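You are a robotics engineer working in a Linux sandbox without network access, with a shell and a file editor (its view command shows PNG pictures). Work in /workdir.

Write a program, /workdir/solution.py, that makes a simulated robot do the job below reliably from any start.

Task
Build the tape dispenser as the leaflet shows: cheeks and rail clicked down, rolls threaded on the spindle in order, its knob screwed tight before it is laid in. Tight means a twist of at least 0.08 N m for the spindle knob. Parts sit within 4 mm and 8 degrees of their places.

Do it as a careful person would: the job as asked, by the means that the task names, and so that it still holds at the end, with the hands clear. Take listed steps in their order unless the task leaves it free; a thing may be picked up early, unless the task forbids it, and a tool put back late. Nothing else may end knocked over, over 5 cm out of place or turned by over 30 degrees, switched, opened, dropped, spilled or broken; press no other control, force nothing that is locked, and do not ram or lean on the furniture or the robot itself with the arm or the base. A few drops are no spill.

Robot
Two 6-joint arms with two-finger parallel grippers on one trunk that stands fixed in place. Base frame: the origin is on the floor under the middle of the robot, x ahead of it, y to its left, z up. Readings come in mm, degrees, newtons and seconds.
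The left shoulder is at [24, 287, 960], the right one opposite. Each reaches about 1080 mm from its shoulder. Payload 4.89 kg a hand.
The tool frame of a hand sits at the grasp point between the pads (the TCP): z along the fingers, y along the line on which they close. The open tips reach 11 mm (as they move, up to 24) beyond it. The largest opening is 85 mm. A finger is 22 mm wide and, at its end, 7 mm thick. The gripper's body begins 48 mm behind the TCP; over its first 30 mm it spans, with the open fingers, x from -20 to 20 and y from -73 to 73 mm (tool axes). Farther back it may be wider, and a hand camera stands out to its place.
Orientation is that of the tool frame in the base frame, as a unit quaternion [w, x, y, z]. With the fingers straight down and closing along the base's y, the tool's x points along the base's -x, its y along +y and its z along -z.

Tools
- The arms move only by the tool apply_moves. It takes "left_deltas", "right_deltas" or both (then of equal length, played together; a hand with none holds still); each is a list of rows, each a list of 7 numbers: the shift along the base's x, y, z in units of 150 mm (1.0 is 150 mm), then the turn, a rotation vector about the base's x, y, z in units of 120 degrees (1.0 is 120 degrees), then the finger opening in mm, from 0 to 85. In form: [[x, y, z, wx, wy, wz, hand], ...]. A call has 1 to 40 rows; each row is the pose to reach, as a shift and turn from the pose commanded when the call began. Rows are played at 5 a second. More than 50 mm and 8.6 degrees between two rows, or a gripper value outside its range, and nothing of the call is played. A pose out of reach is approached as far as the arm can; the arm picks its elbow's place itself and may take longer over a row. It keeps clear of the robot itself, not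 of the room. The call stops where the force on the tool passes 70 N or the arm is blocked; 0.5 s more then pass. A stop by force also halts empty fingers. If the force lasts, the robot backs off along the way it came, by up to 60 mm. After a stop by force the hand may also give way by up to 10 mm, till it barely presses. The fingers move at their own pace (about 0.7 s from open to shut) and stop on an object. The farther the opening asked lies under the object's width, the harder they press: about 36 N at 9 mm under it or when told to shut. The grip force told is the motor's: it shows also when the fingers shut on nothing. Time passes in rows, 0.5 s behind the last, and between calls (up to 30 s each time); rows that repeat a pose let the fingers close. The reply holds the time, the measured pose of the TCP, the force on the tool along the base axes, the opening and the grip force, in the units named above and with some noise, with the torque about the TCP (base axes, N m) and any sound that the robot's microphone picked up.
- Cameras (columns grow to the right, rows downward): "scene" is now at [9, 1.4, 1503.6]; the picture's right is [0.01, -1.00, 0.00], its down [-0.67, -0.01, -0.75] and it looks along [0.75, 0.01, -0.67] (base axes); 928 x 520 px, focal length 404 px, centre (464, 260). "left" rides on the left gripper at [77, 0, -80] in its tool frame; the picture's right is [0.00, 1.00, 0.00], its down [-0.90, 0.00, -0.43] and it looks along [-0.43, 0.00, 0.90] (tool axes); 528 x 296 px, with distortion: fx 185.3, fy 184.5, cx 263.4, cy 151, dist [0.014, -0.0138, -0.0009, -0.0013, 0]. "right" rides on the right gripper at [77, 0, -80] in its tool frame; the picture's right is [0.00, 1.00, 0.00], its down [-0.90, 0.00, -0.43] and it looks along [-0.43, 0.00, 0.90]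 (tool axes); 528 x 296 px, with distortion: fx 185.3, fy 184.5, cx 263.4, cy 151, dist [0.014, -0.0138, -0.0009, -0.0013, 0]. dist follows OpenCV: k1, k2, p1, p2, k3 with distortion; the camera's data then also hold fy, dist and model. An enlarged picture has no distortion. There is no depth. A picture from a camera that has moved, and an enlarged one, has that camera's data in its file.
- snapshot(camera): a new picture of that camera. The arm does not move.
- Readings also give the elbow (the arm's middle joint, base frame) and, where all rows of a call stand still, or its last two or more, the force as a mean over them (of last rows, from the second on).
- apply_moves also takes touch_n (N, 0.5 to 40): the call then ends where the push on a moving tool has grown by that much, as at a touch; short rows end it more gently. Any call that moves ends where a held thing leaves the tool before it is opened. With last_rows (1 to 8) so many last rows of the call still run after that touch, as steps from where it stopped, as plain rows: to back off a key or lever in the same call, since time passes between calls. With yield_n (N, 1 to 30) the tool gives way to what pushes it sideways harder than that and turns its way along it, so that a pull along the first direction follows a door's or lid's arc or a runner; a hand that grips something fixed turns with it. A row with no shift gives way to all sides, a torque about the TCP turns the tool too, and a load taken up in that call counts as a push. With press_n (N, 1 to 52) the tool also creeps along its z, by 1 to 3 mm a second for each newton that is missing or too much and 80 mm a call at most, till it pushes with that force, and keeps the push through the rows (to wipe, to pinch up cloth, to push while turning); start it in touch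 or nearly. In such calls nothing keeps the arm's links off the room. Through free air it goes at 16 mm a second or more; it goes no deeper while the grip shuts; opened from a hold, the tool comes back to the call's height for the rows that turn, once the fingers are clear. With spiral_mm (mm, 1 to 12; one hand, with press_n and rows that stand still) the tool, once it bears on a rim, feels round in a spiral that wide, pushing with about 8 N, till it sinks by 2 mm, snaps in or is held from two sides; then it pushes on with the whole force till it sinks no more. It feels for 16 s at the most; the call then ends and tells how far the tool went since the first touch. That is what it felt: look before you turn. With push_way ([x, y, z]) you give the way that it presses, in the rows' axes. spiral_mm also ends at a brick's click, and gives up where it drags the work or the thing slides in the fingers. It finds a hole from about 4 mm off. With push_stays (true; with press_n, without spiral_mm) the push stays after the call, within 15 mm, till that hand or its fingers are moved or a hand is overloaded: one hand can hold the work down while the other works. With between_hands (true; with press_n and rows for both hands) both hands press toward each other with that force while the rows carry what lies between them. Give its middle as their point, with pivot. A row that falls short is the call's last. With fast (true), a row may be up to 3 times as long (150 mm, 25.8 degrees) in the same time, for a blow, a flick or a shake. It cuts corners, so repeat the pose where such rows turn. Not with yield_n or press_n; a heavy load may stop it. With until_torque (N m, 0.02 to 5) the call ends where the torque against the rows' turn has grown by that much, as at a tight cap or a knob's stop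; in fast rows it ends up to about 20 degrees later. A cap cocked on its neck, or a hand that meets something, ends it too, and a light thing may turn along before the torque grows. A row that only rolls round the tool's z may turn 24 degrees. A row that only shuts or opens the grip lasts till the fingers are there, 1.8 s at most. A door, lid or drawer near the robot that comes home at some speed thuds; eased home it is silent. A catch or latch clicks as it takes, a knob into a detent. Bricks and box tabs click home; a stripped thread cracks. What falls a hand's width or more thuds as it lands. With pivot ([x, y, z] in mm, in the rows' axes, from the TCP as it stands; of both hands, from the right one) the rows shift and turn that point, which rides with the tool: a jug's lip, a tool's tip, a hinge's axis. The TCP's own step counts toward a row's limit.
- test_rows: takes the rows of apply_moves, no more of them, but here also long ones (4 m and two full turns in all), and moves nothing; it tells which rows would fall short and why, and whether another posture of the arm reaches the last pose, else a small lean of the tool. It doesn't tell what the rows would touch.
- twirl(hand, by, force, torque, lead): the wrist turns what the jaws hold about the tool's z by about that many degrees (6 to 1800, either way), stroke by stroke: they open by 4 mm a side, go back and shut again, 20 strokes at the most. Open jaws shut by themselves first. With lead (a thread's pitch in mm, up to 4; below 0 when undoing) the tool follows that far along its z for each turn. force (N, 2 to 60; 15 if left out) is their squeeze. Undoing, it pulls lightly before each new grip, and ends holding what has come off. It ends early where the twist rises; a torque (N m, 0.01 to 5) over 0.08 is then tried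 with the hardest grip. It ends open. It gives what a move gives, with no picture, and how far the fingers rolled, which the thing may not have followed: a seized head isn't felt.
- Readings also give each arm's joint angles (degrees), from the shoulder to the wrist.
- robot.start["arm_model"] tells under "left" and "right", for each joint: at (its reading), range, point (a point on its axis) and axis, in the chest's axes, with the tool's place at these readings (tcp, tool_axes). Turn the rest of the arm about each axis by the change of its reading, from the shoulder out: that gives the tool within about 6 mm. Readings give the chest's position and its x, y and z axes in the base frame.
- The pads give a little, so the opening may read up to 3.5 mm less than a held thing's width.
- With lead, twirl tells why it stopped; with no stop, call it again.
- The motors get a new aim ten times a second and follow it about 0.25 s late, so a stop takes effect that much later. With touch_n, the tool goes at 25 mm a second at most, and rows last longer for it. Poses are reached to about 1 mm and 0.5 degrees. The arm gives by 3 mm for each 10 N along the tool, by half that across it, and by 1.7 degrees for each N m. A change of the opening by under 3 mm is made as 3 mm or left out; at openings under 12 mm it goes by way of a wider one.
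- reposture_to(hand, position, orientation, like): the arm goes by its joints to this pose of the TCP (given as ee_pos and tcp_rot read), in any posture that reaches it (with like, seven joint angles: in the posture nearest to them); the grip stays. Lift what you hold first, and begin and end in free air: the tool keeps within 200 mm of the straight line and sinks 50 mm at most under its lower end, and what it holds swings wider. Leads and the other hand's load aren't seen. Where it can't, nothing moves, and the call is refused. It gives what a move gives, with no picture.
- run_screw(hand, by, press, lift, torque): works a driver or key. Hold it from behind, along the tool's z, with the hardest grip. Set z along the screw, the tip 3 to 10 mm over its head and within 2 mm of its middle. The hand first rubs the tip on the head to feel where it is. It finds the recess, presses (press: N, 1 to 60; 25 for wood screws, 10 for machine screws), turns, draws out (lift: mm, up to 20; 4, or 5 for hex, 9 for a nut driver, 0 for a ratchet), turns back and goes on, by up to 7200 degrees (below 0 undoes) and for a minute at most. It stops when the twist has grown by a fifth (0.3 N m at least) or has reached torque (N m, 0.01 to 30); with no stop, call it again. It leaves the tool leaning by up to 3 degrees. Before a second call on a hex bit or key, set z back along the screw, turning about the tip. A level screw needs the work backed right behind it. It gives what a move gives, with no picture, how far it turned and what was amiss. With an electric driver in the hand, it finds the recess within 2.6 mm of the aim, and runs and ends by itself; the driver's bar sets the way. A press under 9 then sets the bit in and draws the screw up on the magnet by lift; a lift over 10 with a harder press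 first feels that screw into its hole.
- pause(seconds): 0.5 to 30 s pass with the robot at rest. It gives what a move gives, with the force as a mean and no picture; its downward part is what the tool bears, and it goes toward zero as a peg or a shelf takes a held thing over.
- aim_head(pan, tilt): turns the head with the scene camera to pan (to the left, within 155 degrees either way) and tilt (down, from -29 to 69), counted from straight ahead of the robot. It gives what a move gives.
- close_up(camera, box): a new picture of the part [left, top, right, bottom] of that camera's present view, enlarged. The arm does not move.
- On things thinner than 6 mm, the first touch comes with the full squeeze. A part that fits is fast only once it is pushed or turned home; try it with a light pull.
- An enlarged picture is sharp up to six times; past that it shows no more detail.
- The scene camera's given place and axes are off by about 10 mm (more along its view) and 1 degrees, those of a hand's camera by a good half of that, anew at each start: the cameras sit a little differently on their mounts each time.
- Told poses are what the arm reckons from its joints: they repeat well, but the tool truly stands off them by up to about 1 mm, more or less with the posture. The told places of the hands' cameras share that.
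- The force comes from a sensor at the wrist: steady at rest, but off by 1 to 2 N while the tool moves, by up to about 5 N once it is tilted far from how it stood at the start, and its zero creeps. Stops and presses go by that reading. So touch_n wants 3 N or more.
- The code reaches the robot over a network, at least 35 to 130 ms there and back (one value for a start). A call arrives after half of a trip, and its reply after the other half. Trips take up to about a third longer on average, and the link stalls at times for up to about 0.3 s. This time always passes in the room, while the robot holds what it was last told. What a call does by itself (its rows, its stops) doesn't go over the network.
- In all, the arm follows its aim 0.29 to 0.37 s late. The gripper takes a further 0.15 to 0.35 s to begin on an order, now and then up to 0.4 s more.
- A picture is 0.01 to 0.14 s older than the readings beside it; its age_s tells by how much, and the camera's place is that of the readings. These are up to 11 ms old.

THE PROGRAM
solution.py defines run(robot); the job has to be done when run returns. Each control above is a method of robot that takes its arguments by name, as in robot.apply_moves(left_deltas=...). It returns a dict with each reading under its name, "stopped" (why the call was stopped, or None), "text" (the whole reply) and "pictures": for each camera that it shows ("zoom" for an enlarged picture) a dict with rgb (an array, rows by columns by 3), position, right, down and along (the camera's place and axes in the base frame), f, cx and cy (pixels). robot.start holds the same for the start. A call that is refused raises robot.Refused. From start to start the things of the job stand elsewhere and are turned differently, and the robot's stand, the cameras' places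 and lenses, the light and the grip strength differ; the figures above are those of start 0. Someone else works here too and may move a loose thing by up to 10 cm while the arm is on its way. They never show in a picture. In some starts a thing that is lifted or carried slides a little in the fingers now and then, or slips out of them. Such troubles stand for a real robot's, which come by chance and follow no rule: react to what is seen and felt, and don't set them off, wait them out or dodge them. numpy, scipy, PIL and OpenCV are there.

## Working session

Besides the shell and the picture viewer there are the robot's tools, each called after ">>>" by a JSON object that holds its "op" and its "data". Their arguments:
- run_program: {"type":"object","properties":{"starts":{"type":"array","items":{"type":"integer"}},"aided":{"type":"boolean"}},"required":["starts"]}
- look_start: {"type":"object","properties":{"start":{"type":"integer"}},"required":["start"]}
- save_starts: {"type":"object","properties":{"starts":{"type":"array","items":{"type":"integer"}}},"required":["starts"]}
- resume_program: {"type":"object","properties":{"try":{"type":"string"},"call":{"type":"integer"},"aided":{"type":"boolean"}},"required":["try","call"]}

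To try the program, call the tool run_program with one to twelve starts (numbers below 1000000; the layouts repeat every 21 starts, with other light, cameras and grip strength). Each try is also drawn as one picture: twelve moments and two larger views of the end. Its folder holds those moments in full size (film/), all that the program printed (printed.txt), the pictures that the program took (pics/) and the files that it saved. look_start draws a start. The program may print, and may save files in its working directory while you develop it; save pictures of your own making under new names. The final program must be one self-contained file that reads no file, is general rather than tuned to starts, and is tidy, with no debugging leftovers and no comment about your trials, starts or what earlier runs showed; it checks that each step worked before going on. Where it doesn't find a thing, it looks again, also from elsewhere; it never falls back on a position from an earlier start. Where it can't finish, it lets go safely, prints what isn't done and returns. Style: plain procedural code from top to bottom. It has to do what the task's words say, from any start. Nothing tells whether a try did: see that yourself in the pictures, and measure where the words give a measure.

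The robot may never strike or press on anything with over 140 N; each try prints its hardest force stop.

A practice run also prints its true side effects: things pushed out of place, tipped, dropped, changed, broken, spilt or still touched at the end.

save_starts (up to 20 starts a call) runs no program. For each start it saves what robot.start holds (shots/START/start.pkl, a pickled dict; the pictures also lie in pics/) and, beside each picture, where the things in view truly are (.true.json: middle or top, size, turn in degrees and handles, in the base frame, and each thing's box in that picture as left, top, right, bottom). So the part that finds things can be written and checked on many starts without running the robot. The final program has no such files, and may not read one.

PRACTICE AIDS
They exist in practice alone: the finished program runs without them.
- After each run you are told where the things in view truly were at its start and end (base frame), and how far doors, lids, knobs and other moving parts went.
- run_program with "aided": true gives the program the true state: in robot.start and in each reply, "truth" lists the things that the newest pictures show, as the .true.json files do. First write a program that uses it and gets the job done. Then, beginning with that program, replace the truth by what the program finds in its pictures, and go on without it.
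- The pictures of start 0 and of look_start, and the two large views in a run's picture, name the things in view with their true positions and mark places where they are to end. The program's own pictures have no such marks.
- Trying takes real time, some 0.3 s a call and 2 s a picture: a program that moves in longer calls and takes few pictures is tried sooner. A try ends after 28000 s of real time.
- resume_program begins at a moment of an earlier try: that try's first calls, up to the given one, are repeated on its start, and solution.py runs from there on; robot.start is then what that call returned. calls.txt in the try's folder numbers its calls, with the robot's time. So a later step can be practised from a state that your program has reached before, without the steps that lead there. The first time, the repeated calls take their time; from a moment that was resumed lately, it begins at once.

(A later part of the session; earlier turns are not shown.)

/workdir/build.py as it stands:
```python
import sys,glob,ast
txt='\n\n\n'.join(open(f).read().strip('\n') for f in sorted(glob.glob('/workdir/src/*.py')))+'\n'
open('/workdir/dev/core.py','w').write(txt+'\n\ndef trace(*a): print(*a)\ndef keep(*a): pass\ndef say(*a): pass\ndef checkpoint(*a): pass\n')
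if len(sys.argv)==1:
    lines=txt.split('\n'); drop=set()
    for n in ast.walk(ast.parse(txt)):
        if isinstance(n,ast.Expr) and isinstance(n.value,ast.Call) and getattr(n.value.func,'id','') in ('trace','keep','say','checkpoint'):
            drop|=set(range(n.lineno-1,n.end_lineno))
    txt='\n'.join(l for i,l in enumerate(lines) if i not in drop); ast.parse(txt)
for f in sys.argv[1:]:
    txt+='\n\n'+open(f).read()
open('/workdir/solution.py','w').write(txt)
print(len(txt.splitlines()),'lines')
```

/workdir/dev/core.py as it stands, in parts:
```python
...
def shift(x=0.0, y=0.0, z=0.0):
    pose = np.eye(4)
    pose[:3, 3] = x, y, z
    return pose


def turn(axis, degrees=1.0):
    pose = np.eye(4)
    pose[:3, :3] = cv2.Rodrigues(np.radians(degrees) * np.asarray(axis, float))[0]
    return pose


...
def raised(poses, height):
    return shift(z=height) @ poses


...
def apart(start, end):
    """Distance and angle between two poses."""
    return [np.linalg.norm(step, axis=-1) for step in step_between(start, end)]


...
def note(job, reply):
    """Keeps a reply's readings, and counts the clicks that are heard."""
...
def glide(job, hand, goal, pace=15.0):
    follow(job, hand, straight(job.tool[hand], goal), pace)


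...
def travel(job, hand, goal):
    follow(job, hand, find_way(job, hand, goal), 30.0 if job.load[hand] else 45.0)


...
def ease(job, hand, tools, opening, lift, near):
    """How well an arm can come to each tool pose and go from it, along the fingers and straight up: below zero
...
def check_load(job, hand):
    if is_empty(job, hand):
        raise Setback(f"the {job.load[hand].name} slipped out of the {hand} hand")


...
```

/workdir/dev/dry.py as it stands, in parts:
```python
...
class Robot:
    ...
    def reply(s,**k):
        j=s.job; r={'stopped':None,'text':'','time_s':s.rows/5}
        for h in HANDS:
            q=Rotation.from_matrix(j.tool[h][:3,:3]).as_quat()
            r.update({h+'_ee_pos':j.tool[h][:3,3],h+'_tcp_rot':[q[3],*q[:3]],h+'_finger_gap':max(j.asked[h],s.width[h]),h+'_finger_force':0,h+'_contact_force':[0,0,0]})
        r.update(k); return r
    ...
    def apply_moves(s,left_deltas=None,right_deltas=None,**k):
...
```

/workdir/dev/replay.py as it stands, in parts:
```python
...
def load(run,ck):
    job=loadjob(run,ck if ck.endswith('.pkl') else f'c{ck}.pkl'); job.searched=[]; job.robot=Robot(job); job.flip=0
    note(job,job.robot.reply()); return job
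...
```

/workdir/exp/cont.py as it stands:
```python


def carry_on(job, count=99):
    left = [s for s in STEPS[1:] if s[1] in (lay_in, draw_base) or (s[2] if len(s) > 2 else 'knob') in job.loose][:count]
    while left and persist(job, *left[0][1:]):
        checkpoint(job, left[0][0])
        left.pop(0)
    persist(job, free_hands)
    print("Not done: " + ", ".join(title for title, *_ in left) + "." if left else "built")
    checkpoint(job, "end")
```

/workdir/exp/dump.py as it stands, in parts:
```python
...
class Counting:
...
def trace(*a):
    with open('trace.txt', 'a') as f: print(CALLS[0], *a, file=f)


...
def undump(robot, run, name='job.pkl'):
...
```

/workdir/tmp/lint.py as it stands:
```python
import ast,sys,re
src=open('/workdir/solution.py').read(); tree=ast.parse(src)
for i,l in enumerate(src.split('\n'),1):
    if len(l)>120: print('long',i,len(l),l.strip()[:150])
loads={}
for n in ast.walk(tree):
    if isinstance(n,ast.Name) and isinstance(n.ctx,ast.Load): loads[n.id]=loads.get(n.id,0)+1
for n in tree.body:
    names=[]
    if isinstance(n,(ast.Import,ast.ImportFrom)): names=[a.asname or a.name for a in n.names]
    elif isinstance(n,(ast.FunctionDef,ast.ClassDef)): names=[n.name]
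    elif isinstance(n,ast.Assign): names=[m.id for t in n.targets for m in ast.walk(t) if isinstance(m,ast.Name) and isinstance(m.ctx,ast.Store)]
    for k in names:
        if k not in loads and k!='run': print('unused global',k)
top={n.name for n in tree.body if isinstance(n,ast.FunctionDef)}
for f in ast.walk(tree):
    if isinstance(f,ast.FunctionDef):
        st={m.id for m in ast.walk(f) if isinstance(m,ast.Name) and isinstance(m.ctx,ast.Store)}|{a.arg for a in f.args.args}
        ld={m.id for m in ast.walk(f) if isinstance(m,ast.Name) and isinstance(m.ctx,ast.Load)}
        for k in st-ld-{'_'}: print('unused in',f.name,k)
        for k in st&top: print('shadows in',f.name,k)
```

```bash
cd /workdir && cat src/55_search.py; cat runs/040_start304/trace.txt | grep -n -i "checkpoint\|knob" | head -40; ls runs/040_start304/c*.pkl
```

```text
# ---------------------------------------------------------------- searching a picture for a thing

# hue, its spread and the least saturation
WOOD = (36, 11, 0.22)
ANY_COLOUR = (0, 180, 0.15)
TINTS = {"base": (17, 8, 0.3), "roll pink": (340, 22, 0.1), "roll orange": (26, 9, 0.25), "roll yellow": (49, 9, 0.2),
         "roll green": (112, 24, 0.15), "roll teal": (174, 20, 0.15), "roll purple": (282, 22, 0.15)}


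def blocked_by_robot(job, view):
    if "robot" not in view.maps:
        mask = np.zeros(view.rgb.shape[:2], np.uint8)
        pixels, depths = project(view, eye_of(job, view), view.balls[:, :3])
        for pixel, depth, radius in zip(pixels, depths, view.balls[:, 3]):
            if depth > radius + 25:
                cv2.circle(mask, np.round(pixel).astype(int).tolist(), int(radius * view.f / depth + 1), 1, -1)
        view.maps["robot"] = mask > 0
    return view.maps["robot"]


def edge_field(job, view, blur):
    """Per pixel, how surely an edge runs close by, as a vector at twice the angle of the edge's normal."""
    key = ("edges", round(blur))
    if key not in view.maps:
        blur = max(key[1], 1)
        fine = max(0.7, blur / 3)
        dy, dx = np.gradient(smoothed(view, fine), axis=(0, 1))
        tensor = np.dstack([(dx * dx - dy * dy).sum(2), (2 * dx * dy).sum(2), (dx * dx + dy * dy).sum(2)])
        tensor[blocked_by_robot(job, view)] = 0
        tensor = cv2.GaussianBlur(tensor, (0, 0), blur)
        view.maps[key] = tensor[..., :2] / (tensor[..., 2:] + 0.006 / (fine * blur))
    return view.maps[key]


def on_table(job, view, height=0.0):
    """Per pixel, where its ray meets the level of the table, in the table's frame."""
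    eye = inverse(job.things["table"]) @ eye_of(job, view)
    rows, columns = np.indices(view.rgb.shape[:2], np.float32)
    rays = np.dstack([(columns - view.centre[0]) / view.f, (rows - view.centre[1]) / view.f, np.ones_like(rows)])
    rays = rays @ eye[:3, :3].T
    return eye[:3, 3] + rays * ((height - eye[2, 3]) / np.minimum(rays[..., 2:], -1e-3))


def inset_of(points):
    """For points in the table's frame: how far they are within its edges."""
    return (bounds_of("table")[1, :2] - np.abs(points[..., :2])).min(-1)


def colours(job, view):
    """Hue, saturation and brightness, with the bare table taken as white."""
    if "colours" not in view.maps:
        rgb = cv2.GaussianBlur(view.rgb, (0, 0), 1.0) + 4
        white = np.full(3, np.percentile(rgb, 90))
        if "table" in job.things:
            top = rgb[(inset_of(on_table(job, view)) > 20) & ~blocked_by_robot(job, view)][::7]
            if len(top) > 500:
                greyness = top.min(1) / top.max(1)
                white = np.median(top[greyness >= np.percentile(greyness, 60)], 0)
        view.maps["colours"] = cv2.split(cv2.cvtColor((rgb / white).astype(np.float32), cv2.COLOR_RGB2HSV))
    return view.maps["colours"]


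def ramp(values, none, full):
    return np.clip((values - none) / (full - none), 0, 1)


def hue_gap(hue, other):
    return np.abs((hue - other + 180) % 360 - 180)


def likeness(job, view, name):
    """Per pixel, how well its colour suits a thing, from 0 to 1."""
    if name not in view.maps:
        hue, saturation, brightness = colours(job, view)
        if kind_of(name) in ("desk", "table", "leaflet"):
            like = ramp(saturation, 0.4, 0.1) * ramp(brightness, 0.1, 0.25)
        elif name == "knob":
            like = ramp(brightness, 0.65, 0.3) * ramp(saturation, 0.5, 0.35)
        else:
            middle, spread, least = TINTS.get(name, WOOD)
            like = ramp(hue_gap(hue, middle), 2 * spread, spread) * ramp(saturation, least / 2.5, least)
        view.maps[name] = np.where(blocked_by_robot(job, view), 0.3, like).astype(np.float32)
    return view.maps[name]


def probes(kind, pose, eye):
    """Where to test a picture for a thing: points on its visible edges with their directions, points that
    show its colour, and points just beside its outline."""
    size = size_of(kind)
    local, ways = edges_of(kind, pose, eye, max(6.0, size / 22))
    edges, ways = place(pose, local), ways @ pose[:3, :3].T
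    seen = ~hidden_by(kind, pose, eye, edges)
    edges, ways = edges[seen], ways[seen]
    points, coloured = skin(kind, max(7.0, size // 12))
    inner = place(pose, np.random.default_rng(0).permutation(points[coloured])[:120])
    aside = max(5.0, size / 25) * unit(np.cross(ways, edges - eye[:3, 3]))
    outer = np.vstack([edges + aside, edges - aside])
    outer = outer[~hidden_by(kind, pose, eye, outer + size * unit(outer - eye[:3, 3]))]
    return edges, ways, inner[~hidden_by(kind, pose, eye, inner)], outer


def sample_moved(image, view, eye, points, moves):
    """An image's values at some points, with a row for each move of them all; zero beyond the picture."""
    lens = eye[:3, :3] @ np.array([[view.f, 0, 0], [0, view.f, 0], [*view.centre, 1]])
    x, y, z = np.float32(moves @ lens).T[:, :, None] + np.float32((points - eye[:3, 3]) @ lens).T[:, None]
    z = np.maximum(z, 1)
    return cv2.remap(image, x / z, y / z, cv2.INTER_LINEAR)


def rate_poses(job, view, name, rests, spots, grain):
    """Rates each resting pose at each spot by the edges and colours that the picture shows there."""
    kind, eye = kind_of(name), eye_of(job, view)
    distance = np.median(project(view, eye, spots)[1])
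    field, like = edge_field(job, view, 0.6 * grain * view.f / distance), likeness(job, view, name)
    ratings = np.zeros((len(spots), len(rests)))
    span = max(150, distance / 3, size_of(kind))
    groups = np.unique((spots - spots.min(0)) // span, axis=0, return_inverse=True)[1].ravel()
    for group in range(groups.max() + 1):
        centre = spots[groups == group].mean(0)
        moves = spots[groups == group] - centre
        for index, rest in enumerate(rests):
            edges, ways, inner, outer = probes(kind, shift(*centre) @ rest, eye)
            if min(len(edges), len(inner), len(outer)) == 0:
                continue
            dx, dy = unit(project(view, eye, edges + ways)[0] - project(view, eye, edges)[0]).T
            wanted = np.column_stack([dy * dy - dx * dx, -2 * dx * dy]).ravel() / len(edges)
            agreement = np.einsum("ij,j", sample_moved(field, view, eye, edges, moves).reshape(len(moves), -1),
                                  np.float32(wanted))
            inner, outer = [sample_moved(like, view, eye, points, moves).mean(1) for points in (inner, outer)]
            ratings[groups == group, index] = agreement + 0.7 * (inner - outer)
    return ratings


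def colour_merit(job, view, name, pose):
    """How much more a thing's place shows its colour than the picture around it does; middling if it is hidden.
    Glare on the thing counts little. The spindle is known by the rolls that are on it."""
    eye, tallies = eye_of(job, view), np.array([[0.7, 2.0], [0.0, 2.0]])
    rolls = {roll: pose @ job.seats[roll][1] for roll in ROLLS if name == "spindle" and roll not in job.loose}
    for piece, at in (rolls or {name: pose}).items():
        for tally, points, glare in zip(tallies, probes(kind_of(piece), at, eye)[2:], (0.8, 0.0)):
            pixels = project(view, eye, points[in_sight(job, view, name, pose, points)])[0][None]
            if pixels.size:
                weights = 1 - glare * ramp(sample(view.rgb, pixels).min(2), 205, 230)
                tally += np.sum(weights * sample(likeness(job, view, piece), pixels)), weights.sum()
    inner, outer = tallies[:, 0] / tallies[:, 1]
    return max(inner - 0.7 * outer, 0.0)


def appraise(job, view, name, pose, reach, freedom=FLAT):
    found = fit(job, [view], name, pose, reach, freedom)
    found.merit = found.support * colour_merit(job, view, name, found.pose)
    return found


def search(job, view, name, rests, spots, grain, count, freedom=FLAT):
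    """Fits a thing at the few best rated places; the best fit comes first."""
    finds = []
    ratings = rate_poses(job, view, name, rests, spots, grain) if len(spots) else np.zeros((1, 1))
    while len(finds) < count and ratings.max() > 0.25:
        spot, rest = np.unravel_index(ratings.argmax(), ratings.shape)
        finds.append(appraise(job, view, name, shift(*spots[spot]) @ rests[rest], 1.5 * grain, freedom))
        alike = apart(np.array(rests), rests[rest])[1] < 25
        ratings[np.ix_(np.linalg.norm(spots - spots[spot], axis=1) < 5 * grain, alike)] = 0
    return sorted(finds, key=lambda found: -found.merit)


def grid(xs, ys, step, height=0.0):
    xs, ys = np.meshgrid(np.arange(xs[0], xs[1] + 1, step), np.arange(ys[0], ys[1] + 1, step))
    return np.column_stack([xs.ravel(), ys.ravel(), np.full(xs.size, height)])


def settled(kind, way):
    """A thing turned a given way, resting on a level surface with its middle over the origin."""
    return shift(*-place(way, middle_of(kind))[:2], -lowest_of(kind, way)) @ way


def resting_poses(kind, toppled):
    """The poses in which a thing can rest: as it is handed out, or all others."""
    step = int(np.clip(800 / size_of(kind), 5, 15))
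    return [turn(Z, yaw) @ settled(kind, way) for way, span in (RESTS[kind][1:] if toppled else RESTS[kind][:1])
            for yaw in range(0, span, step)]


def askew_poses(kind):
    """Poses all round, for a thing that has come to rest on or against another one."""
    turns = Rotation.random(300 if SHAPES[kind][0].round else 1500, 0).as_rotvec(degrees=True)
    return [settled(kind, way) for way in map(turn, turns) if kind != "roll" or way[2, 2] > 0]


def covered(job, view, margin, but=()):
    """The pixels that known things cover, each grown by a margin; some solids may be left out."""
    eye, mask = eye_of(job, view), np.zeros(view.rgb.shape[:2], np.uint8)
    for name, pose in job.things.items():
        for solid in SHAPES[kind_of(name)] if name not in ("table", "wall") else []:
            corners = place(pose @ solid.frame, list(product(*zip(solid.low - margin, solid.high + margin))))
            pixels, depths = project(view, eye, corners)
            if depths.min() > 20 and not any(solid is other for other in but):
                cv2.fillConvexPoly(mask, cv2.convexHull(np.round(pixels).astype(np.int32)), 1)
    return mask > 0


def colour_at(job, view, like, spots, rise):
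    """How much of a colour shows round each spot, at some height; none for spots off the picture or the table."""
    pixels, depths = project(view, eye_of(job, view), spots + rise * Z)
    window = int(44 * view.f / np.median(depths)) | 1
    valid = in_picture(view, pixels) & (inset_of(place(inverse(job.things["table"]), spots)) > -35)
    return sample(cv2.blur(like, (window, window)), pixels[:, None])[:, 0] * valid


def likely_spots(job, view, name, spots, rise):
    """The spots that are not taken by another thing, and where a thing's colour shows."""
    spots = spots[colour_at(job, view, likeness(job, view, name), spots, rise) > 0.1]
    for other, pose in job.things.items():
        if other not in (name, "table", "wall"):
            spots = spots[distance_to(kind_of(other), pose, spots + 8 * Z) > 5]
    return spots


def stray_spots(job, view, name, spots):
    """The spots with the most of a thing's colour that no known thing accounts for."""
    like = likeness(job, view, name) * ~covered(job, view, 0, SHAPES["base"][:2]) * ~blocked_by_robot(job, view)
    amount = colour_at(job, view, like, spots, 15)
    return spots[np.argsort(-amount)[:min(np.sum(amount > 0.08), 250)]]
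6:6 knob 0.53/0.39
21:26 again knob left 0.58 0.31
27:26 again knob left 0.56 0.33
34:26 again knob left 0.55 0.39
43:26 again knob right 0.58 0.33
54:26 again knob right 0.59 0.28
66:26 again knob right 0.57 0.38
78:26 again knob left 0.54 0.28
84:26 again knob left 0.53 0.31
91:26 again knob left 0.5 0.34
100:26 again knob right 0.58 0.32
111:26 again knob right 0.57 0.25
116:26 again knob right 0.54 0.26
122:26 again knob right 0.55 0.36
133:30 again knob scene 0.55 0.4
149:36 again knob scene 0.55 0.39
175:74 again knob scene 0.55 0.4
202:112 again knob scene 0.55 0.4
234:155 again knob scene 0.54 0.4
253:175 again knob scene 0.55 0.4
267:189 again knob scene 0.55 0.4
290:213 again knob scene 0.55 0.4
307:232 again knob scene 0.55 0.4
323:251 again knob scene 0.55 0.39
338:270 again knob scene 0.55 0.4
352:289 again knob scene 0.55 0.4
353:289 knob right -66 0.88
354:292 again knob right 0.57 0.29
355:292 look knob [0.3 0.2] [0.76 0.8 ]
356:294 again knob right 0.63 0.34
357:294 look knob [0.1 0.2] [0.67 0.8 ]
363:307 in hand knob right 0.56 35.1 [ 0.5 -0.2  0.2  0.1]
370:323 ===== screw the knob tight robot time 946.2 cpu 124
runs/040_start304/c108.pkl
runs/040_start304/c151.pkl
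runs/040_start304/c171.pkl
runs/040_start304/c209.pkl
runs/040_start304/c228.pkl
runs/040_start304/c247.pkl
runs/040_start304/c266.pkl
runs/040_start304/c27.pkl
runs/040_start304/c285.pkl
runs/040_start304/c323.pkl
runs/040_start304/c33.pkl
runs/040_start304/c412.pkl
runs/040_start304/c70.pkl
```

```bash
cd /workdir && cat exp/drop.py; cat exp/e8.py; sed -n 345,375p runs/040_start304/trace.txt | cut -c1-220; sed -n 25,70p src/20_shapes.py
```

```text
def drop_over(job, name, target, offset, height, spin=0):
    """experiment: take a part and let it fall over something"""
    pose = job.things[name]
    spot = centre_of(job, target) + offset
    goals = np.array([shift(*spot[:2], height) @ turn(Z, yaw + spin) @ shift(*-centre_of(job, name)[:2], 0) @ pose for yaw in (0, 30, -30, 90, -90, 180)])
    plan = best(plan_carry(job, name, grasps_of(job, name, pose), goals, 30, target))
    if plan is None: return print('no plan', name)
    take(job, plan.hand, name, plan.grasp)
    travel(job, plan.hand, tool_for(job, plan.hand, plan.goal))
    job.robot.apply_moves(**{plan.hand + '_deltas': [[0, 0, 0, 0, 0, 0, 85]] * 2})
    job.asked[plan.hand] = 85.0
    free_hands(job)
    take_stock(job)
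    trace('RESULT', name, name in job.things and np.round(centre_of(job, name)))
    checkpoint(job, 'dropped ' + name)


def run(robot):
    job = undump(Counting(robot), '027_start19', 'c27.pkl'); job.headroom = 0.0; job.asked = dict.fromkeys(HANDS, 85.0)
    for args in [('cheek one', 'roll green', (22, 8, 0), 40), ('rail', 'roll pink', (5, 25, 0), 40), ('roll teal', 'base', (10, 20, 0), 50), ('knob', 'roll orange', (20, 10, 0), 40),
                 ('cheek two', 'base', (-30, -35, 0), 50)]:
        try: drop_over(job, *args)
        except Exception as e: checkpoint(job, e); print(e); persist(job, free_hands)
    checkpoint(job, 'end')
def run(robot):
    job = undump(robot, '017_start2')
    job.things['table'] = job.things['wall'] = job.things['table'] @ shift(0, 132, 0); map_clutter(job, job.overview)
    try:
        persist(job, take_stock)
        persist(job, mount, 'cheek one')
        print('== at', job.reply['time_s'])
        persist(job, take_stock)
        for n in ('spindle', 'knob', 'roll orange'):
            move_aside(job, n, lambda job: distance_to('base', shift(-60, 0, 0) @ job.things['base'], centre_of(job, n)[None])[0] > 90)
        plan = plan_sliding(job, 'base', (80,), lambda job: True)
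        slide(job, 'base', plan)
    finally:
        dump(job)
278 in hand roll purple right 0.58 43.2 [0.1 1.  0.2 0.1]
279 again spindle right 0.55 0.35
279 look spindle [1.3 0.3] [0.76 0.8 ]
283 touch True -0.1
285 ===== thread roll purple on robot time 701.1 cpu 118
289 again base scene 0.49 0.37
289 again spindle scene 0.58 0.42
289 again knob scene 0.55 0.4
289 knob right -66 0.88
292 again knob right 0.57 0.29
292 look knob [0.3 0.2] [0.76 0.8 ]
294 again knob right 0.63 0.34
294 look knob [0.1 0.2] [0.67 0.8 ]
300 again spindle left 0.54 0.34
300 look spindle [-0.5  0.6] [0.01 0.8 ]
302 again spindle left 0.56 0.34
302 look spindle [ 0.3 -0.2] [0.03 0.8 ]
305 press 18 F [3.6, -0.2, 17.8] T [-0.31, 0.14, -0.57] gap 43.5 
307 in hand knob right 0.56 35.1 [ 0.5 -0.2  0.2  0.1]
308 again spindle right 0.52 0.19
308 look spindle [-0.9  1.6] [0.8 0.8]
312 touch True 6.7
313 twirl F [0.2, -1.0, 0.5] T [0.19, 0.01, 0.01] gap 51.6 fingers rolled: 1050.0 strokes: 7
314 twirl F [-0.1, -0.4, -0.3] T [0.1, -0.03, 0.02] gap 51.9 fingers rolled: 900.0 strokes: 6
315 twirl F [0.0, -0.6, 0.4] T [0.12, -0.02, 0.01] gap 51.9 fingers rolled: 212.0 strokes: 4 stopped: the twist at the wrist rose to the torque asked for
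323 ===== screw the knob tight robot time 946.2 cpu 124
328 again base scene 0.5 0.38
328 again spindle scene 0.56 0.4
328 cradle [[36.5, 305.5, 150.4], [-82.0, 305.5, 31.9]]
328 lay in right 45 0.83
331 again spindle right 0.61 0.37


ROLLS = ["roll pink", "roll orange", "roll yellow", "roll green", "roll teal", "roll purple"]
CHEEKS = ["cheek one", "cheek two"]
LEAFLETS = ["leaflet one", "leaflet two"]
PARTS = ["base", "spindle", *CHEEKS, "rail", "knob", *ROLLS]
TABLE_HEIGHT = 740.0
BASE_TOP = 20.5
PEG_HEIGHT = 10.5
PEGS = [(-59.25, -6), (-59.25, 26), (59.25, -6), (59.25, 26), (-30, -33), (30, -33)]
SEATS = {"cheek": [shift(x, 10, BASE_TOP) @ turn(Z, 90) for x in (-59.25, 59.25)],
         "rail": [shift(0, -33, BASE_TOP)]}
ROLL_HEIGHT = 15.0
FLANGE_TOP = 33.0
BARREL_TOP = 125.5
STUD_TOP = 138.0
CRADLE = shift(-79.25, 10, BASE_TOP + 36) @ turn(Y, 90)
LEAN = turn(Y, 28) @ turn(Z, -90) @ turn(X, 90)
CHEEK_SIDE = [(27, 0), (27, 30), (17, 52), (9.5, 52), (6.5, 47.3), (6.5, 30)]
SPINDLE_FOOT = [(0, 0), (18, 0), (18, 11), (5.8, 11), (5.8, 29), (19, 29), (19, FLANGE_TOP)]
KNOB_OUTLINE = [(0, 0), (19, 0), (19, 4), (5.8, 4), (5.8, 22), (18.2, 22), (18.2, 32), (0, 33)]
SHAPES = {
    "table": [block((-300, 300), (-600, 600), (-30, 0))],
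    "wall": [block((300, 400), (-1500, 1500), (-100, 1500))],
    "leaflet": [block((-210, 210), (0, 297), (-2, 0), LEAN), block((0, 190), (-210, 210), (0, 2))],
    "base": [block((-95, 95), (-45, 45), (4, BASE_TOP)), block((-92, 92), (-42, 42), (0, 4), plain=True)]
    + [lathe([(0, 0), (2.9, 0), (2.9, PEG_HEIGHT), (0, PEG_HEIGHT)], shift(*peg, BASE_TOP), True) for peg in PEGS],
    "cheek": [prism(CHEEK_SIDE + [(-x, z) for x, z in CHEEK_SIDE[::-1]], -7, 7, turn(X, 90))],
    "rail": [block((-45, 45), (-7, 7), (0, 24))],
    "roll": [lathe([(inner, 0), (outer, 0), (outer, ROLL_HEIGHT), (inner, ROLL_HEIGHT)], plain=inner < 15)
             for inner, outer in ((14.8, 16.2), (16.2, 22))],
    "spindle": [lathe(SPINDLE_FOOT + [(14.1, FLANGE_TOP), (14.1, 122.3), (12, BARREL_TOP), (0, BARREL_TOP)]),
                lathe([(0, BARREL_TOP), (2.8, BARREL_TOP), (2.8, STUD_TOP - 1), (0, STUD_TOP)], plain=True)],
    "knob": [lathe(KNOB_OUTLINE)],
}
FURNITURE = {"table": np.eye(4), "wall": np.eye(4), LEAFLETS[0]: shift(72, 250), LEAFLETS[1]: shift(72, -300)}
SHAPES["desk"] = SHAPES["table"] + [carried(solid, FURNITURE[name]) for name in LEAFLETS for solid in SHAPES["leaflet"]]
STANDING, LYING, ON_END, UPENDED = np.eye(4), turn(X, 90), turn(Y, 90), turn(X, 180)
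# the ways in which a thing can rest, each with the turn about the upright after which it looks the same
RESTS = {"base": [(STANDING, 360)],
         "cheek": [(LYING, 360), (STANDING, 180), (UPENDED, 180), (ON_END, 360)],
         "rail": [(LYING, 180), (STANDING, 180), (ON_END, 180)],
         "roll": [(STANDING, 1), (LYING, 180)],
         "spindle": [(STANDING, 1), (LYING, 360)],
         "knob": [(STANDING, 1), (LYING, 360), (UPENDED, 1)]}
```

```bash
cd /workdir && cat > exp/e.py <<'EOF'


def lose(job, hand):
    """experiment: the load is let fall, as if it had slipped"""
    asked = job.asked[hand]
    job.robot.apply_moves(**{hand + '_deltas': [[0, 0, 0, 0, 0, 0, 85]] * 3})
    note(job, job.robot.apply_moves(**{hand + '_deltas': [[0, 0, 0, 0, 0, 0, asked]] * 3}))
    trace('LOST', job.load[hand].name)


def run(robot):
    global hover_over, travel
    job = undump(Counting(robot), '040_start304', 'c285.pkl')
    hov, count = hover_over, [0]
    def hover_over(job, hand, host, seat, height):
        count[0] += 1
        if count[0] == 1:
            glide(job, hand, shift(8, 14, 0) @ job.tool[hand])
            lose(job, hand)
        return hov(job, hand, host, seat, height)
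    carry_on(job, 1)
EOF
python build.py exp/dump.py exp/cont.py exp/e.py
```

```text
2522 lines
```

>>> {"op": "resume_program", "data": {"try": "040_start304", "call": 285}}

```text
start 304: the program ran to its end; ended at 720 s after 8 calls; force stops 0; side effects: none; picture: runs/041_start304/film.png
truly, at the start (base frame, mm): dispenser base middle [864.0, 41.0, 755.0], turned 166.0 degrees; tape spindle middle [700.0, -244.0, 809.0], turned -19.0 degrees; pink tape roll middle [776.0, -248.0, 747.0], turned 81.0 degrees; orange tape roll middle [777.0, -76.0, 747.0], turned 163.0 degrees; yellow tape roll middle [936.0, -232.0, 747.0], turned -74.0 degrees; green tape roll middle [853.0, -215.0, 747.0], turned -14.0 degrees; teal tape roll middle [931.0, -82.0, 747.0], turned 89.0 degrees; purple tape roll middle [694.0, -39.0, 747.0], turned -144.0 degrees; dispenser cheek middle [679.0, 59.0, 747.0], turned -146.0 degrees; dispenser cheek middle [953.0, 274.0, 747.0], turned -124.0 degrees; tape rail middle [732.0, 186.0, 747.0], turned 66.0 degrees; spindle knob middle [709.0, -141.0, 756.0], turned 15.0 degrees; red pen barrel middle [755.0, 350.0, 805.0], turned 180.0 degrees; blue pen barrel middle [755.0, 400.0, 805.0], turned 180.0 degrees; green ink cartridge middle [705.0, 350.0, 775.0], turned 180.0 degrees; green pen barrel middle [755.0, 450.0, 805.0], turned 180.0 degrees
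truly, at the end (base frame, mm): dispenser base middle [864.0, 41.0, 755.0], turned 166.0 degrees; tape spindle middle [701.0, -244.0, 809.0], turned -19.0 degrees; pink tape roll middle [701.0, -244.0, 780.0], turned 75.0 degrees; orange tape roll middle [701.0, -244.0, 795.0], turned 144.0 degrees; yellow tape roll middle [700.0, -243.0, 810.0], turned -71.0 degrees; green tape roll middle [701.0, -243.0, 825.0], turned -10.0 degrees; teal tape roll middle [701.0, -244.0, 840.0], turned 76.0 degrees; purple tape roll middle [701.0, -243.0, 855.0], turned -155.0 degrees; dispenser cheek middle [804.0, 45.0, 787.0], turned -13.0 degrees; dispenser cheek middle [919.0, 18.0, 787.0], turned -14.0 degrees; tape rail middle [872.0, 73.0, 773.0], turned 166.0 degrees; spindle knob middle [709.0, -141.0, 756.0], turned 15.0 degrees; green ink cartridge middle [705.0, 350.0, 775.0], turned 180.0 degrees
built
```

```bash
cd /workdir && sed -i 's/carry_on(job, 1)/carry_on(job, 2)/' exp/e.py && python build.py exp/dump.py exp/cont.py exp/e.py
```

```text
2522 lines
```

>>> {"op": "resume_program", "data": {"try": "040_start304", "call": 285}}

```text
start 304: the program ran to its end; ended at 1479 s after 212 calls; force stops 0; side effects: washi knob on the floor; picture: runs/042_start304/film.png
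truly, at the start (base frame, mm): dispenser base middle [864.0, 41.0, 755.0], turned 166.0 degrees; tape spindle middle [700.0, -244.0, 809.0], turned -19.0 degrees; pink tape roll middle [776.0, -248.0, 747.0], turned 81.0 degrees; orange tape roll middle [777.0, -76.0, 747.0], turned 163.0 degrees; yellow tape roll middle [936.0, -232.0, 747.0], turned -74.0 degrees; green tape roll middle [853.0, -215.0, 747.0], turned -14.0 degrees; teal tape roll middle [931.0, -82.0, 747.0], turned 89.0 degrees; purple tape roll middle [694.0, -39.0, 747.0], turned -144.0 degrees; dispenser cheek middle [679.0, 59.0, 747.0], turned -146.0 degrees; dispenser cheek middle [953.0, 274.0, 747.0], turned -124.0 degrees; tape rail middle [732.0, 186.0, 747.0], turned 66.0 degrees; spindle knob middle [709.0, -141.0, 756.0], turned 15.0 degrees; red pen barrel middle [755.0, 350.0, 805.0], turned 180.0 degrees; blue pen barrel middle [755.0, 400.0, 805.0], turned 180.0 degrees; green ink cartridge middle [705.0, 350.0, 775.0], turned 180.0 degrees; green pen barrel middle [755.0, 450.0, 805.0], turned 180.0 degrees
truly, at the end (base frame, mm): dispenser base middle [864.0, 41.0, 755.0], turned 166.0 degrees; tape spindle middle [701.0, -243.0, 809.0], turned -19.0 degrees; pink tape roll middle [702.0, -244.0, 780.0], turned 75.0 degrees; orange tape roll middle [702.0, -243.0, 795.0], turned 144.0 degrees; yellow tape roll middle [702.0, -243.0, 810.0], turned -71.0 degrees; green tape roll middle [702.0, -243.0, 825.0], turned -10.0 degrees; teal tape roll middle [702.0, -243.0, 840.0], turned 77.0 degrees; purple tape roll middle [702.0, -244.0, 855.0], turned -157.0 degrees; dispenser cheek middle [804.0, 45.0, 787.0], turned -13.0 degrees; dispenser cheek middle [919.0, 18.0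, 787.0], turned -14.0 degrees; tape rail middle [872.0, 73.0, 773.0], turned 166.0 degrees; spindle knob middle [485.0, -818.0, 18.0], turned -138.0 degrees; green ink cartridge middle [705.0, 350.0, 775.0], turned 180.0 degrees
Setback: the knob slipped out of the right hand.
Setback: the knob is nowhere to be seen.
Setback: the knob is nowhere to be seen.
Setback: the knob is nowhere to be seen.
Setback: the knob is nowhere to be seen.
Not done: screw the knob tight.
```

```bash
cd /workdir && for r in $(ls runs | grep -E '^0(2[5-9]|3[0-9]|40)_'); do [ -f runs/$r/trace.txt ] && grep -H -E "left the tool|slipped" runs/$r/trace.txt | cut -c1-230; done
```

```text
runs/028_start12/trace.txt:59 Setback the left arm was stopped: stopped in row 6 (left hand): the held thing left the tool; the commanded pose is now the measured one
runs/028_start13/trace.txt:270 Setback the right arm was stopped: stopped in row 7 (right hand): the held thing left the tool; the commanded pose is now the measured one
runs/032_start1/trace.txt:247 Setback the right arm was stopped: stopped in row 7 (right hand): the held thing left the tool; the commanded pose is now the measured one < thread_roll take glide follow
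runs/034_start13/trace.txt:45 Setback the left arm was stopped: stopped in row 9 (left hand): the held thing left the tool; the commanded pose is now the measured one < mount set_on_pegs hand_over travel follow
runs/034_start13/trace.txt:66 Setback the left arm was stopped: stopped in row 14 (left hand): the held thing left the tool; the commanded pose is now the measured one < mount set_on_pegs hand_over travel follow
runs/034_start6/trace.txt:331 Setback the right arm was stopped: stopped in row 11 (right hand): the held thing left the tool; the commanded pose is now the measured one < lay_in bring_down hover_over travel follow
runs/039_start215/trace.txt:252 Setback the right arm was stopped: stopped in row 8 (right hand): the held thing left the tool; the commanded pose is now the measured one < thread_roll bring_down hover_over travel follow
runs/040_start309/trace.txt:119 Setback the left arm was stopped: stopped in row 10 (left hand): the held thing left the tool; the commanded pose is now the measured one < mount set_on_pegs hand_over travel follow
```

```bash
cd /workdir && cat > exp/e.py <<'EOF'


def lose(job, hand):
    """experiment: the load is let fall, as if it had slipped"""
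    asked = job.asked[hand]
    job.robot.apply_moves(**{hand + '_deltas': [[0, 0, 0, 0, 0, 0, 85]] * 3})
    note(job, job.robot.apply_moves(**{hand + '_deltas': [[0, 0, 0, 0, 0, 0, asked]] * 3}))
    trace('LOST', job.load[hand].name)


def run(robot):
    global take
    job = undump(Counting(robot), '040_start304', 'c285.pkl')
    tk, count = take, [0]
    def take(job, hand, name, grasp):
        count[0] += 1
        tk(job, hand, name, grasp)
        if count[0] == 1:
            t = raised(job.tool[hand], 10)
            c = [shift(*t[:3, 3] + [40, 0, 0]) @ turn(Z, yaw) @ shift(*-t[:3, 3]) @ t @ turn(Y, a) for yaw in range(0, 360, 30) for a in (55, -55)]
            c = np.array(c); r = ease(job, hand, c, 54, 10, ('table',)) - apart(t, c)[1] / 400
            travel(job, hand, c[r.argmax()])
            lose(job, hand)
            check_load(job, hand)
    carry_on(job, 3)
EOF
python build.py exp/dump.py exp/cont.py exp/e.py
```

```text
2526 lines
```

>>> {"op": "resume_program", "data": {"try": "040_start304", "call": 285}}

```text
start 304: the program ran to its end; ended at 1191 s after 129 calls; force stops 0; side effects: none; picture: runs/043_start304/film.png
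truly, at the start (base frame, mm): dispenser base middle [864.0, 41.0, 755.0], turned 166.0 degrees; tape spindle middle [700.0, -244.0, 809.0], turned -19.0 degrees; pink tape roll middle [776.0, -248.0, 747.0], turned 81.0 degrees; orange tape roll middle [777.0, -76.0, 747.0], turned 163.0 degrees; yellow tape roll middle [936.0, -232.0, 747.0], turned -74.0 degrees; green tape roll middle [853.0, -215.0, 747.0], turned -14.0 degrees; teal tape roll middle [931.0, -82.0, 747.0], turned 89.0 degrees; purple tape roll middle [694.0, -39.0, 747.0], turned -144.0 degrees; dispenser cheek middle [679.0, 59.0, 747.0], turned -146.0 degrees; dispenser cheek middle [953.0, 274.0, 747.0], turned -124.0 degrees; tape rail middle [732.0, 186.0, 747.0], turned 66.0 degrees; spindle knob middle [709.0, -141.0, 756.0], turned 15.0 degrees; red pen barrel middle [755.0, 350.0, 805.0], turned 180.0 degrees; blue pen barrel middle [755.0, 400.0, 805.0], turned 180.0 degrees; green ink cartridge middle [705.0, 350.0, 775.0], turned 180.0 degrees; green pen barrel middle [755.0, 450.0, 805.0], turned 180.0 degrees
truly, at the end (base frame, mm): dispenser base middle [864.0, 41.0, 755.0], turned 166.0 degrees; tape spindle middle [873.0, 28.0, 797.0], turned 77.0 degrees; pink tape roll middle [901.0, 22.0, 796.0], turned 76.0 degrees; orange tape roll middle [886.0, 25.0, 796.0], turned -103.0 degrees; yellow tape roll middle [870.0, 29.0, 796.0], turned -105.0 degrees; green tape roll middle [855.0, 33.0, 796.0], turned 77.0 degrees; teal tape roll middle [841.0, 36.0, 796.0], turned 77.0 degrees; purple tape roll middle [825.0, 40.0, 796.0], turned -104.0 degrees; dispenser cheek middle [804.0, 45.0, 787.0], turned -13.0 degrees; dispenser cheek middle [919.0, 18.0, 787.0], turned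 -14.0 degrees; tape rail middle [872.0, 73.0, 773.0], turned 166.0 degrees; spindle knob middle [802.0, 46.0, 797.0], turned -103.0 degrees; green ink cartridge middle [705.0, 350.0, 775.0], turned 180.0 degrees
Setback: the knob slipped out of the right hand.
built
```

```bash
cd /workdir && grep -v "again\|look " runs/043_start304/trace.txt | cut -c1-200 | head -40
```

```text
292 comfort 1.0
292 ===== have the base within reach robot time 717.5 cpu 5
295 knob right -66 0.88
305 LOST knob
305 Setback the knob slipped out of the right hand < screw_knob take check_load
316 candidate knob 1.15 0.21 0.14 [ 766. -102.  756.] [0. 0. 1.]
316 candidate knob 1.15 0.26 0.19 [ 772. -106.  756.] [0. 0. 1.]
316 candidate knob 1.15 0.4 0.29 [ 769. -103.  756.] [ 0.  0. -1.]
316 candidate knob 1.15 0.17 0.12 [ 766. -102.  759.] [0. 1. 0.]
316 candidate knob 1.0 0.39 0.25 [ 767. -103.  757.] [-0.01 -0.05 -1.  ]
316 candidate knob 1.0 0.4 0.25 [ 767. -103.  756.] [-0.03  0.05 -1.  ]
316 candidate knob 1.0 0.4 0.25 [ 768. -103.  757.] [-0.   -0.01 -1.  ]
316 candidate knob 1.0 0.4 0.25 [ 767. -103.  756.] [-0.05 -0.04 -1.  ]
316 candidate knob 1.0 0.17 0.08 [747. -82. 767.] [-0.82  0.35 -0.46]
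316 candidate knob 1.0 0.16 0.06 [745. -72. 772.] [-0.6   0.7  -0.39]
317 found knob [ 769. -103.  773.] 0.42
318 move aside knob right 30 [674. -38. 759.] [0. 1. 0.]
327 in hand knob right 0.7 37.1 [ 1.2  0.5 -0.4 -0.4]
329 touch True 0.2
332 move aside knob left 15 [688. -30. 740.] [0. 0. 1.]
341 in hand knob left 0.68 35.7 [ 0.5  0.5  1.6 -0.8]
343 touch True -0.8
346 knob right -66 0.88
362 press 18 F [3.4, 0.3, 18.2] T [-0.25, 0.18, -0.61] gap 43.5 
364 in hand knob right 0.56 36.0 [-0.2 -0.  -0.5  0. ]
369 touch True 6.2
370 twirl F [0.0, -0.7, 0.2] T [0.13, -0.01, 0.0] gap 51.9 fingers rolled: 1050.0 strokes: 7
371 twirl F [-0.4, -1.1, 0.8] T [0.2, -0.09, 0.02] gap 52.5 fingers rolled: 900.0 strokes: 6
372 twirl F [0.2, -0.8, 0.5] T [0.15, 0.01, 0.02] gap 52.5 fingers rolled: 206.0 strokes: 4 stopped: the twist at the wrist rose to the torque asked for
380 ===== screw the knob tight robot time 1095.9 cpu 34
385 cradle [[36.5, 305.1, 151.8], [-82.0, 305.1, 33.3]]
385 lay in right 45 0.83
394 in hand spindle right 0.51 43.5 [ 0.5 -0.4 -0.2 -0.3]
399 in hand spindle left 0.53 43.5 [ 0.5  0.5  2.7 -0.2]
399 aside [0.3 0.8 0. ] [ 1.7  0.8 -1.2] -0.69
403 touch True -0.9
405 touch True 0.0
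413 cradle [[-0.0, 0.4, -0.9], [-0.0, 0.5, -0.9]]
413 ===== lay the spindle in robot time 1187.7 cpu 53
414 ===== end robot time 1191.1 cpu 53
```

View /workdir/runs/043_start304/film.png

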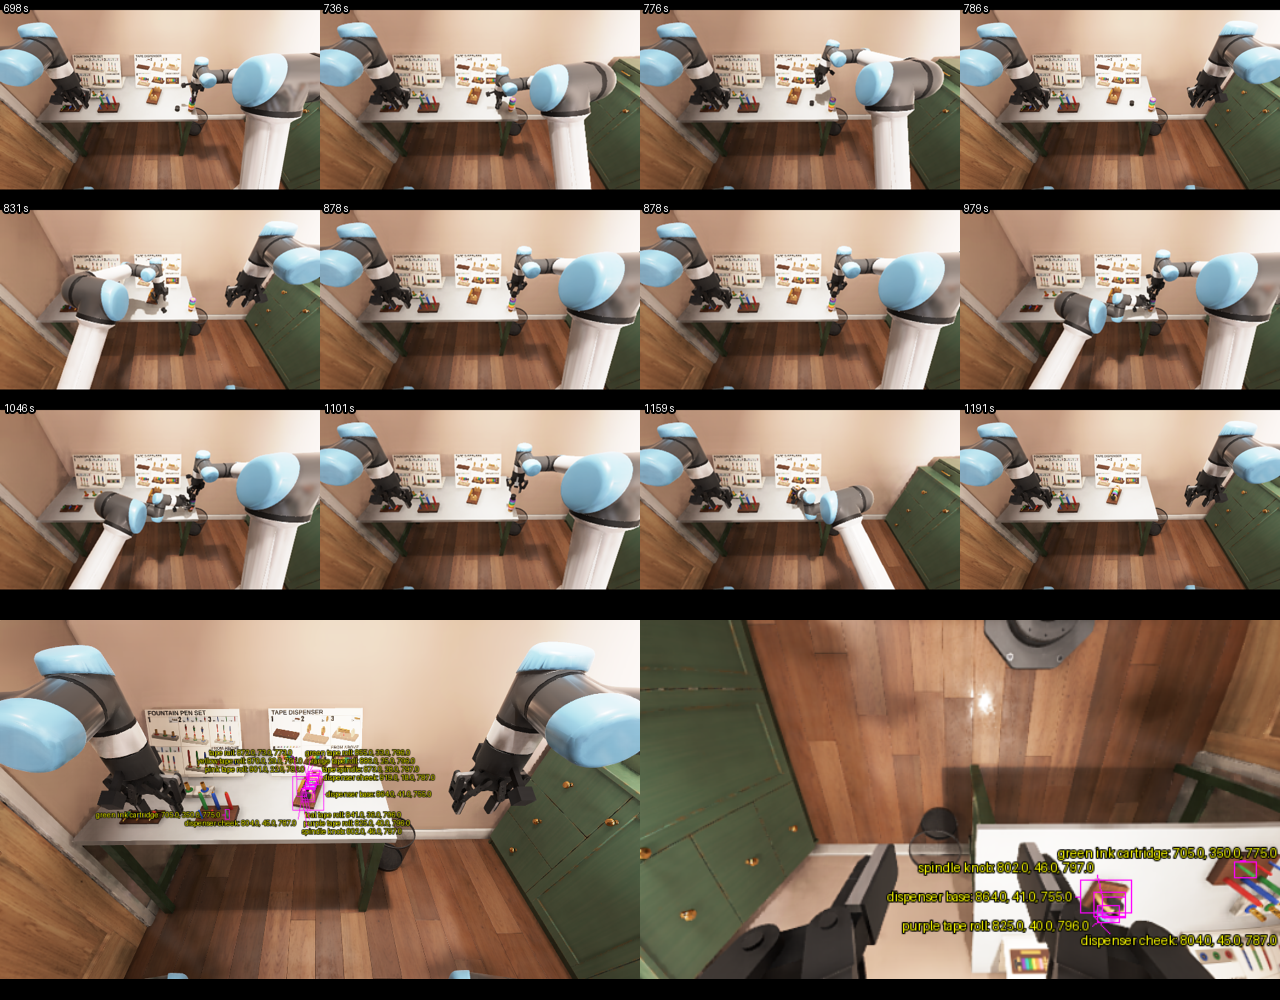

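```bash
cd /workdir && cat > exp/e.py <<'EOF'


def run(robot):
    global note
    job = undump(Counting(robot), '040_start304', 'c70.pkl')
    nt = note
    def note(job, reply):
        nt(job, reply)
        if job.clicks: trace('deaf to', reply.get('heard'))
        job.clicks = 0
        return reply
    carry_on(job, 3)
EOF
python build.py exp/dump.py exp/cont.py exp/e.py
```

```text
2513 lines
```

>>> {"op": "resume_program", "data": {"try": "040_start304", "call": 70}}

```text
start 304: the program ran to its end; ended at 504 s after 137 calls; force stops 0; side effects: none; picture: runs/044_start304/film.png
truly, at the start (base frame, mm): dispenser base middle [864.0, 41.0, 755.0], turned 166.0 degrees; tape spindle middle [700.0, -244.0, 809.0], turned -19.0 degrees; pink tape roll middle [776.0, -248.0, 747.0], turned 81.0 degrees; orange tape roll middle [777.0, -76.0, 747.0], turned 163.0 degrees; yellow tape roll middle [936.0, -232.0, 747.0], turned -74.0 degrees; green tape roll middle [853.0, -215.0, 747.0], turned -14.0 degrees; teal tape roll middle [931.0, -82.0, 747.0], turned 89.0 degrees; purple tape roll middle [694.0, -39.0, 747.0], turned -144.0 degrees; dispenser cheek middle [679.0, 59.0, 747.0], turned -146.0 degrees; dispenser cheek middle [953.0, 274.0, 747.0], turned -124.0 degrees; tape rail middle [732.0, 186.0, 747.0], turned 66.0 degrees; spindle knob middle [709.0, -141.0, 756.0], turned 15.0 degrees; red pen barrel middle [755.0, 350.0, 805.0], turned 180.0 degrees; blue pen barrel middle [755.0, 400.0, 805.0], turned 180.0 degrees; green ink cartridge middle [705.0, 350.0, 775.0], turned 180.0 degrees; green pen barrel middle [755.0, 450.0, 805.0], turned 180.0 degrees
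truly, at the end (base frame, mm): dispenser base middle [866.0, 41.0, 755.0], turned 166.0 degrees; tape spindle middle [700.0, -244.0, 809.0], turned -19.0 degrees; pink tape roll middle [776.0, -248.0, 747.0], turned 81.0 degrees; orange tape roll middle [777.0, -76.0, 747.0], turned 163.0 degrees; yellow tape roll middle [936.0, -232.0, 747.0], turned -74.0 degrees; green tape roll middle [853.0, -215.0, 747.0], turned -14.0 degrees; teal tape roll middle [931.0, -82.0, 747.0], turned 89.0 degrees; purple tape roll middle [694.0, -39.0, 747.0], turned -144.0 degrees; dispenser cheek middle [806.0, 45.0, 787.0], turned -14.0 degrees; dispenser cheek middle [920.0, 17.0, 787.0], turned -14.0 degrees; tape rail middle [873.0, 73.0, 773.0], turned 166.0 degrees; spindle knob middle [709.0, -141.0, 756.0], turned 15.0 degrees; green ink cartridge middle [705.0, 350.0, 775.0], turned 180.0 degrees
built
```

```bash
cd /workdir && grep -v "again\|look " runs/044_start304/trace.txt | cut -c1-160 | head -50
```

```text
71 deaf to None
77 comfort 1.0
77 ===== have the base within reach robot time 240.8 cpu 5
80 cheek two right 45 0.55
92 in hand cheek two left right 0.65 51.9 [-0.   0.6 -0.6  0.1]
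99 in hand cheek two right 0.61 13.9 [-0.5  0.9 -1.   0.1]
104 touch True 1.5
105 press 15 F [-3.7, -0.6, 15.4] T [-0.01, -0.05, -0.08] gap 13.9 
106 deaf to snap
106 press 20 F [-4.9, -0.5, 19.6] T [0.06, 0.01, -0.1] gap 13.9 heard: snap
107 press 24 F [-6.2, -1.0, 24.6] T [0.14, 0.0, -0.09] gap 13.9 
120 press 31 F [-8.5, -2.2, 32.4] T [-0.02, 0.1, -0.02] gap 0.0 
121 press 43 F [-10.7, -2.4, 43.5] T [0.0, 0.16, -0.01] gap 0.0 
135 pull 5.9
138 ===== click cheek two down robot time 361.2 cpu 13
144 holes 0.25
145 rail left 0 0.88
157 in hand rail right left 0.62 23.5 [-0.3  0.2  1.3 -0.1]
164 in hand rail left 0.59 13.9 [-0.2  0.7  1.  -0.2]
169 touch True 8.6
170 press 10 F [-1.3, 3.0, 9.0] T [0.13, 0.1, -0.08] gap 13.9 
170 pressed to 0.8
171 press 14 F [-3.2, 3.6, 14.4] T [0.15, 0.16, -0.09] gap 13.9 
172 press 19 F [-0.9, 3.5, 18.7] T [0.14, 0.17, -0.08] gap 13.9 
173 press 23 F [-4.8, 2.2, 22.5] T [0.16, 0.23, -0.06] gap 13.9 
186 deaf to snap
186 press 30 F [-6.6, 1.5, 29.3] T [0.26, 0.37, -0.01] gap 0.0 heard: snap
187 press 42 F [-10.2, 2.8, 43.0] T [0.27, 0.5, -0.03] gap 0.0 
201 pull 5.4
204 ===== click rail down robot time 494.1 cpu 19
207 ===== end robot time 504.4 cpu 19
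```

```bash
cd /workdir && python build.py && python tmp/lint.py; grep -n -E "trace|keep\(|say\(|checkpoint|pickle|open\(|start [0-9]|TODO|debug|truth|imwrite" solution.py; awk 'length>120' solution.py | wc -l; grep -n "#" solution.py | grep -v "# -----" ; cp solution.py tmp/final_a.py; md5sum solution.py
```

```text
2368 lines
unused in colour_merit tally
0
169:# the ways in which a thing can rest, each with the turn about the upright after which it looks the same
532:# the shifts and turns that a fit may make
749:# hue, its spread and the least saturation
1410:# lines on which the fingers can close: a point between the pads, the line's direction, the width there
b71fe30fb17aabf413b07b8e4d587974  solution.py
```

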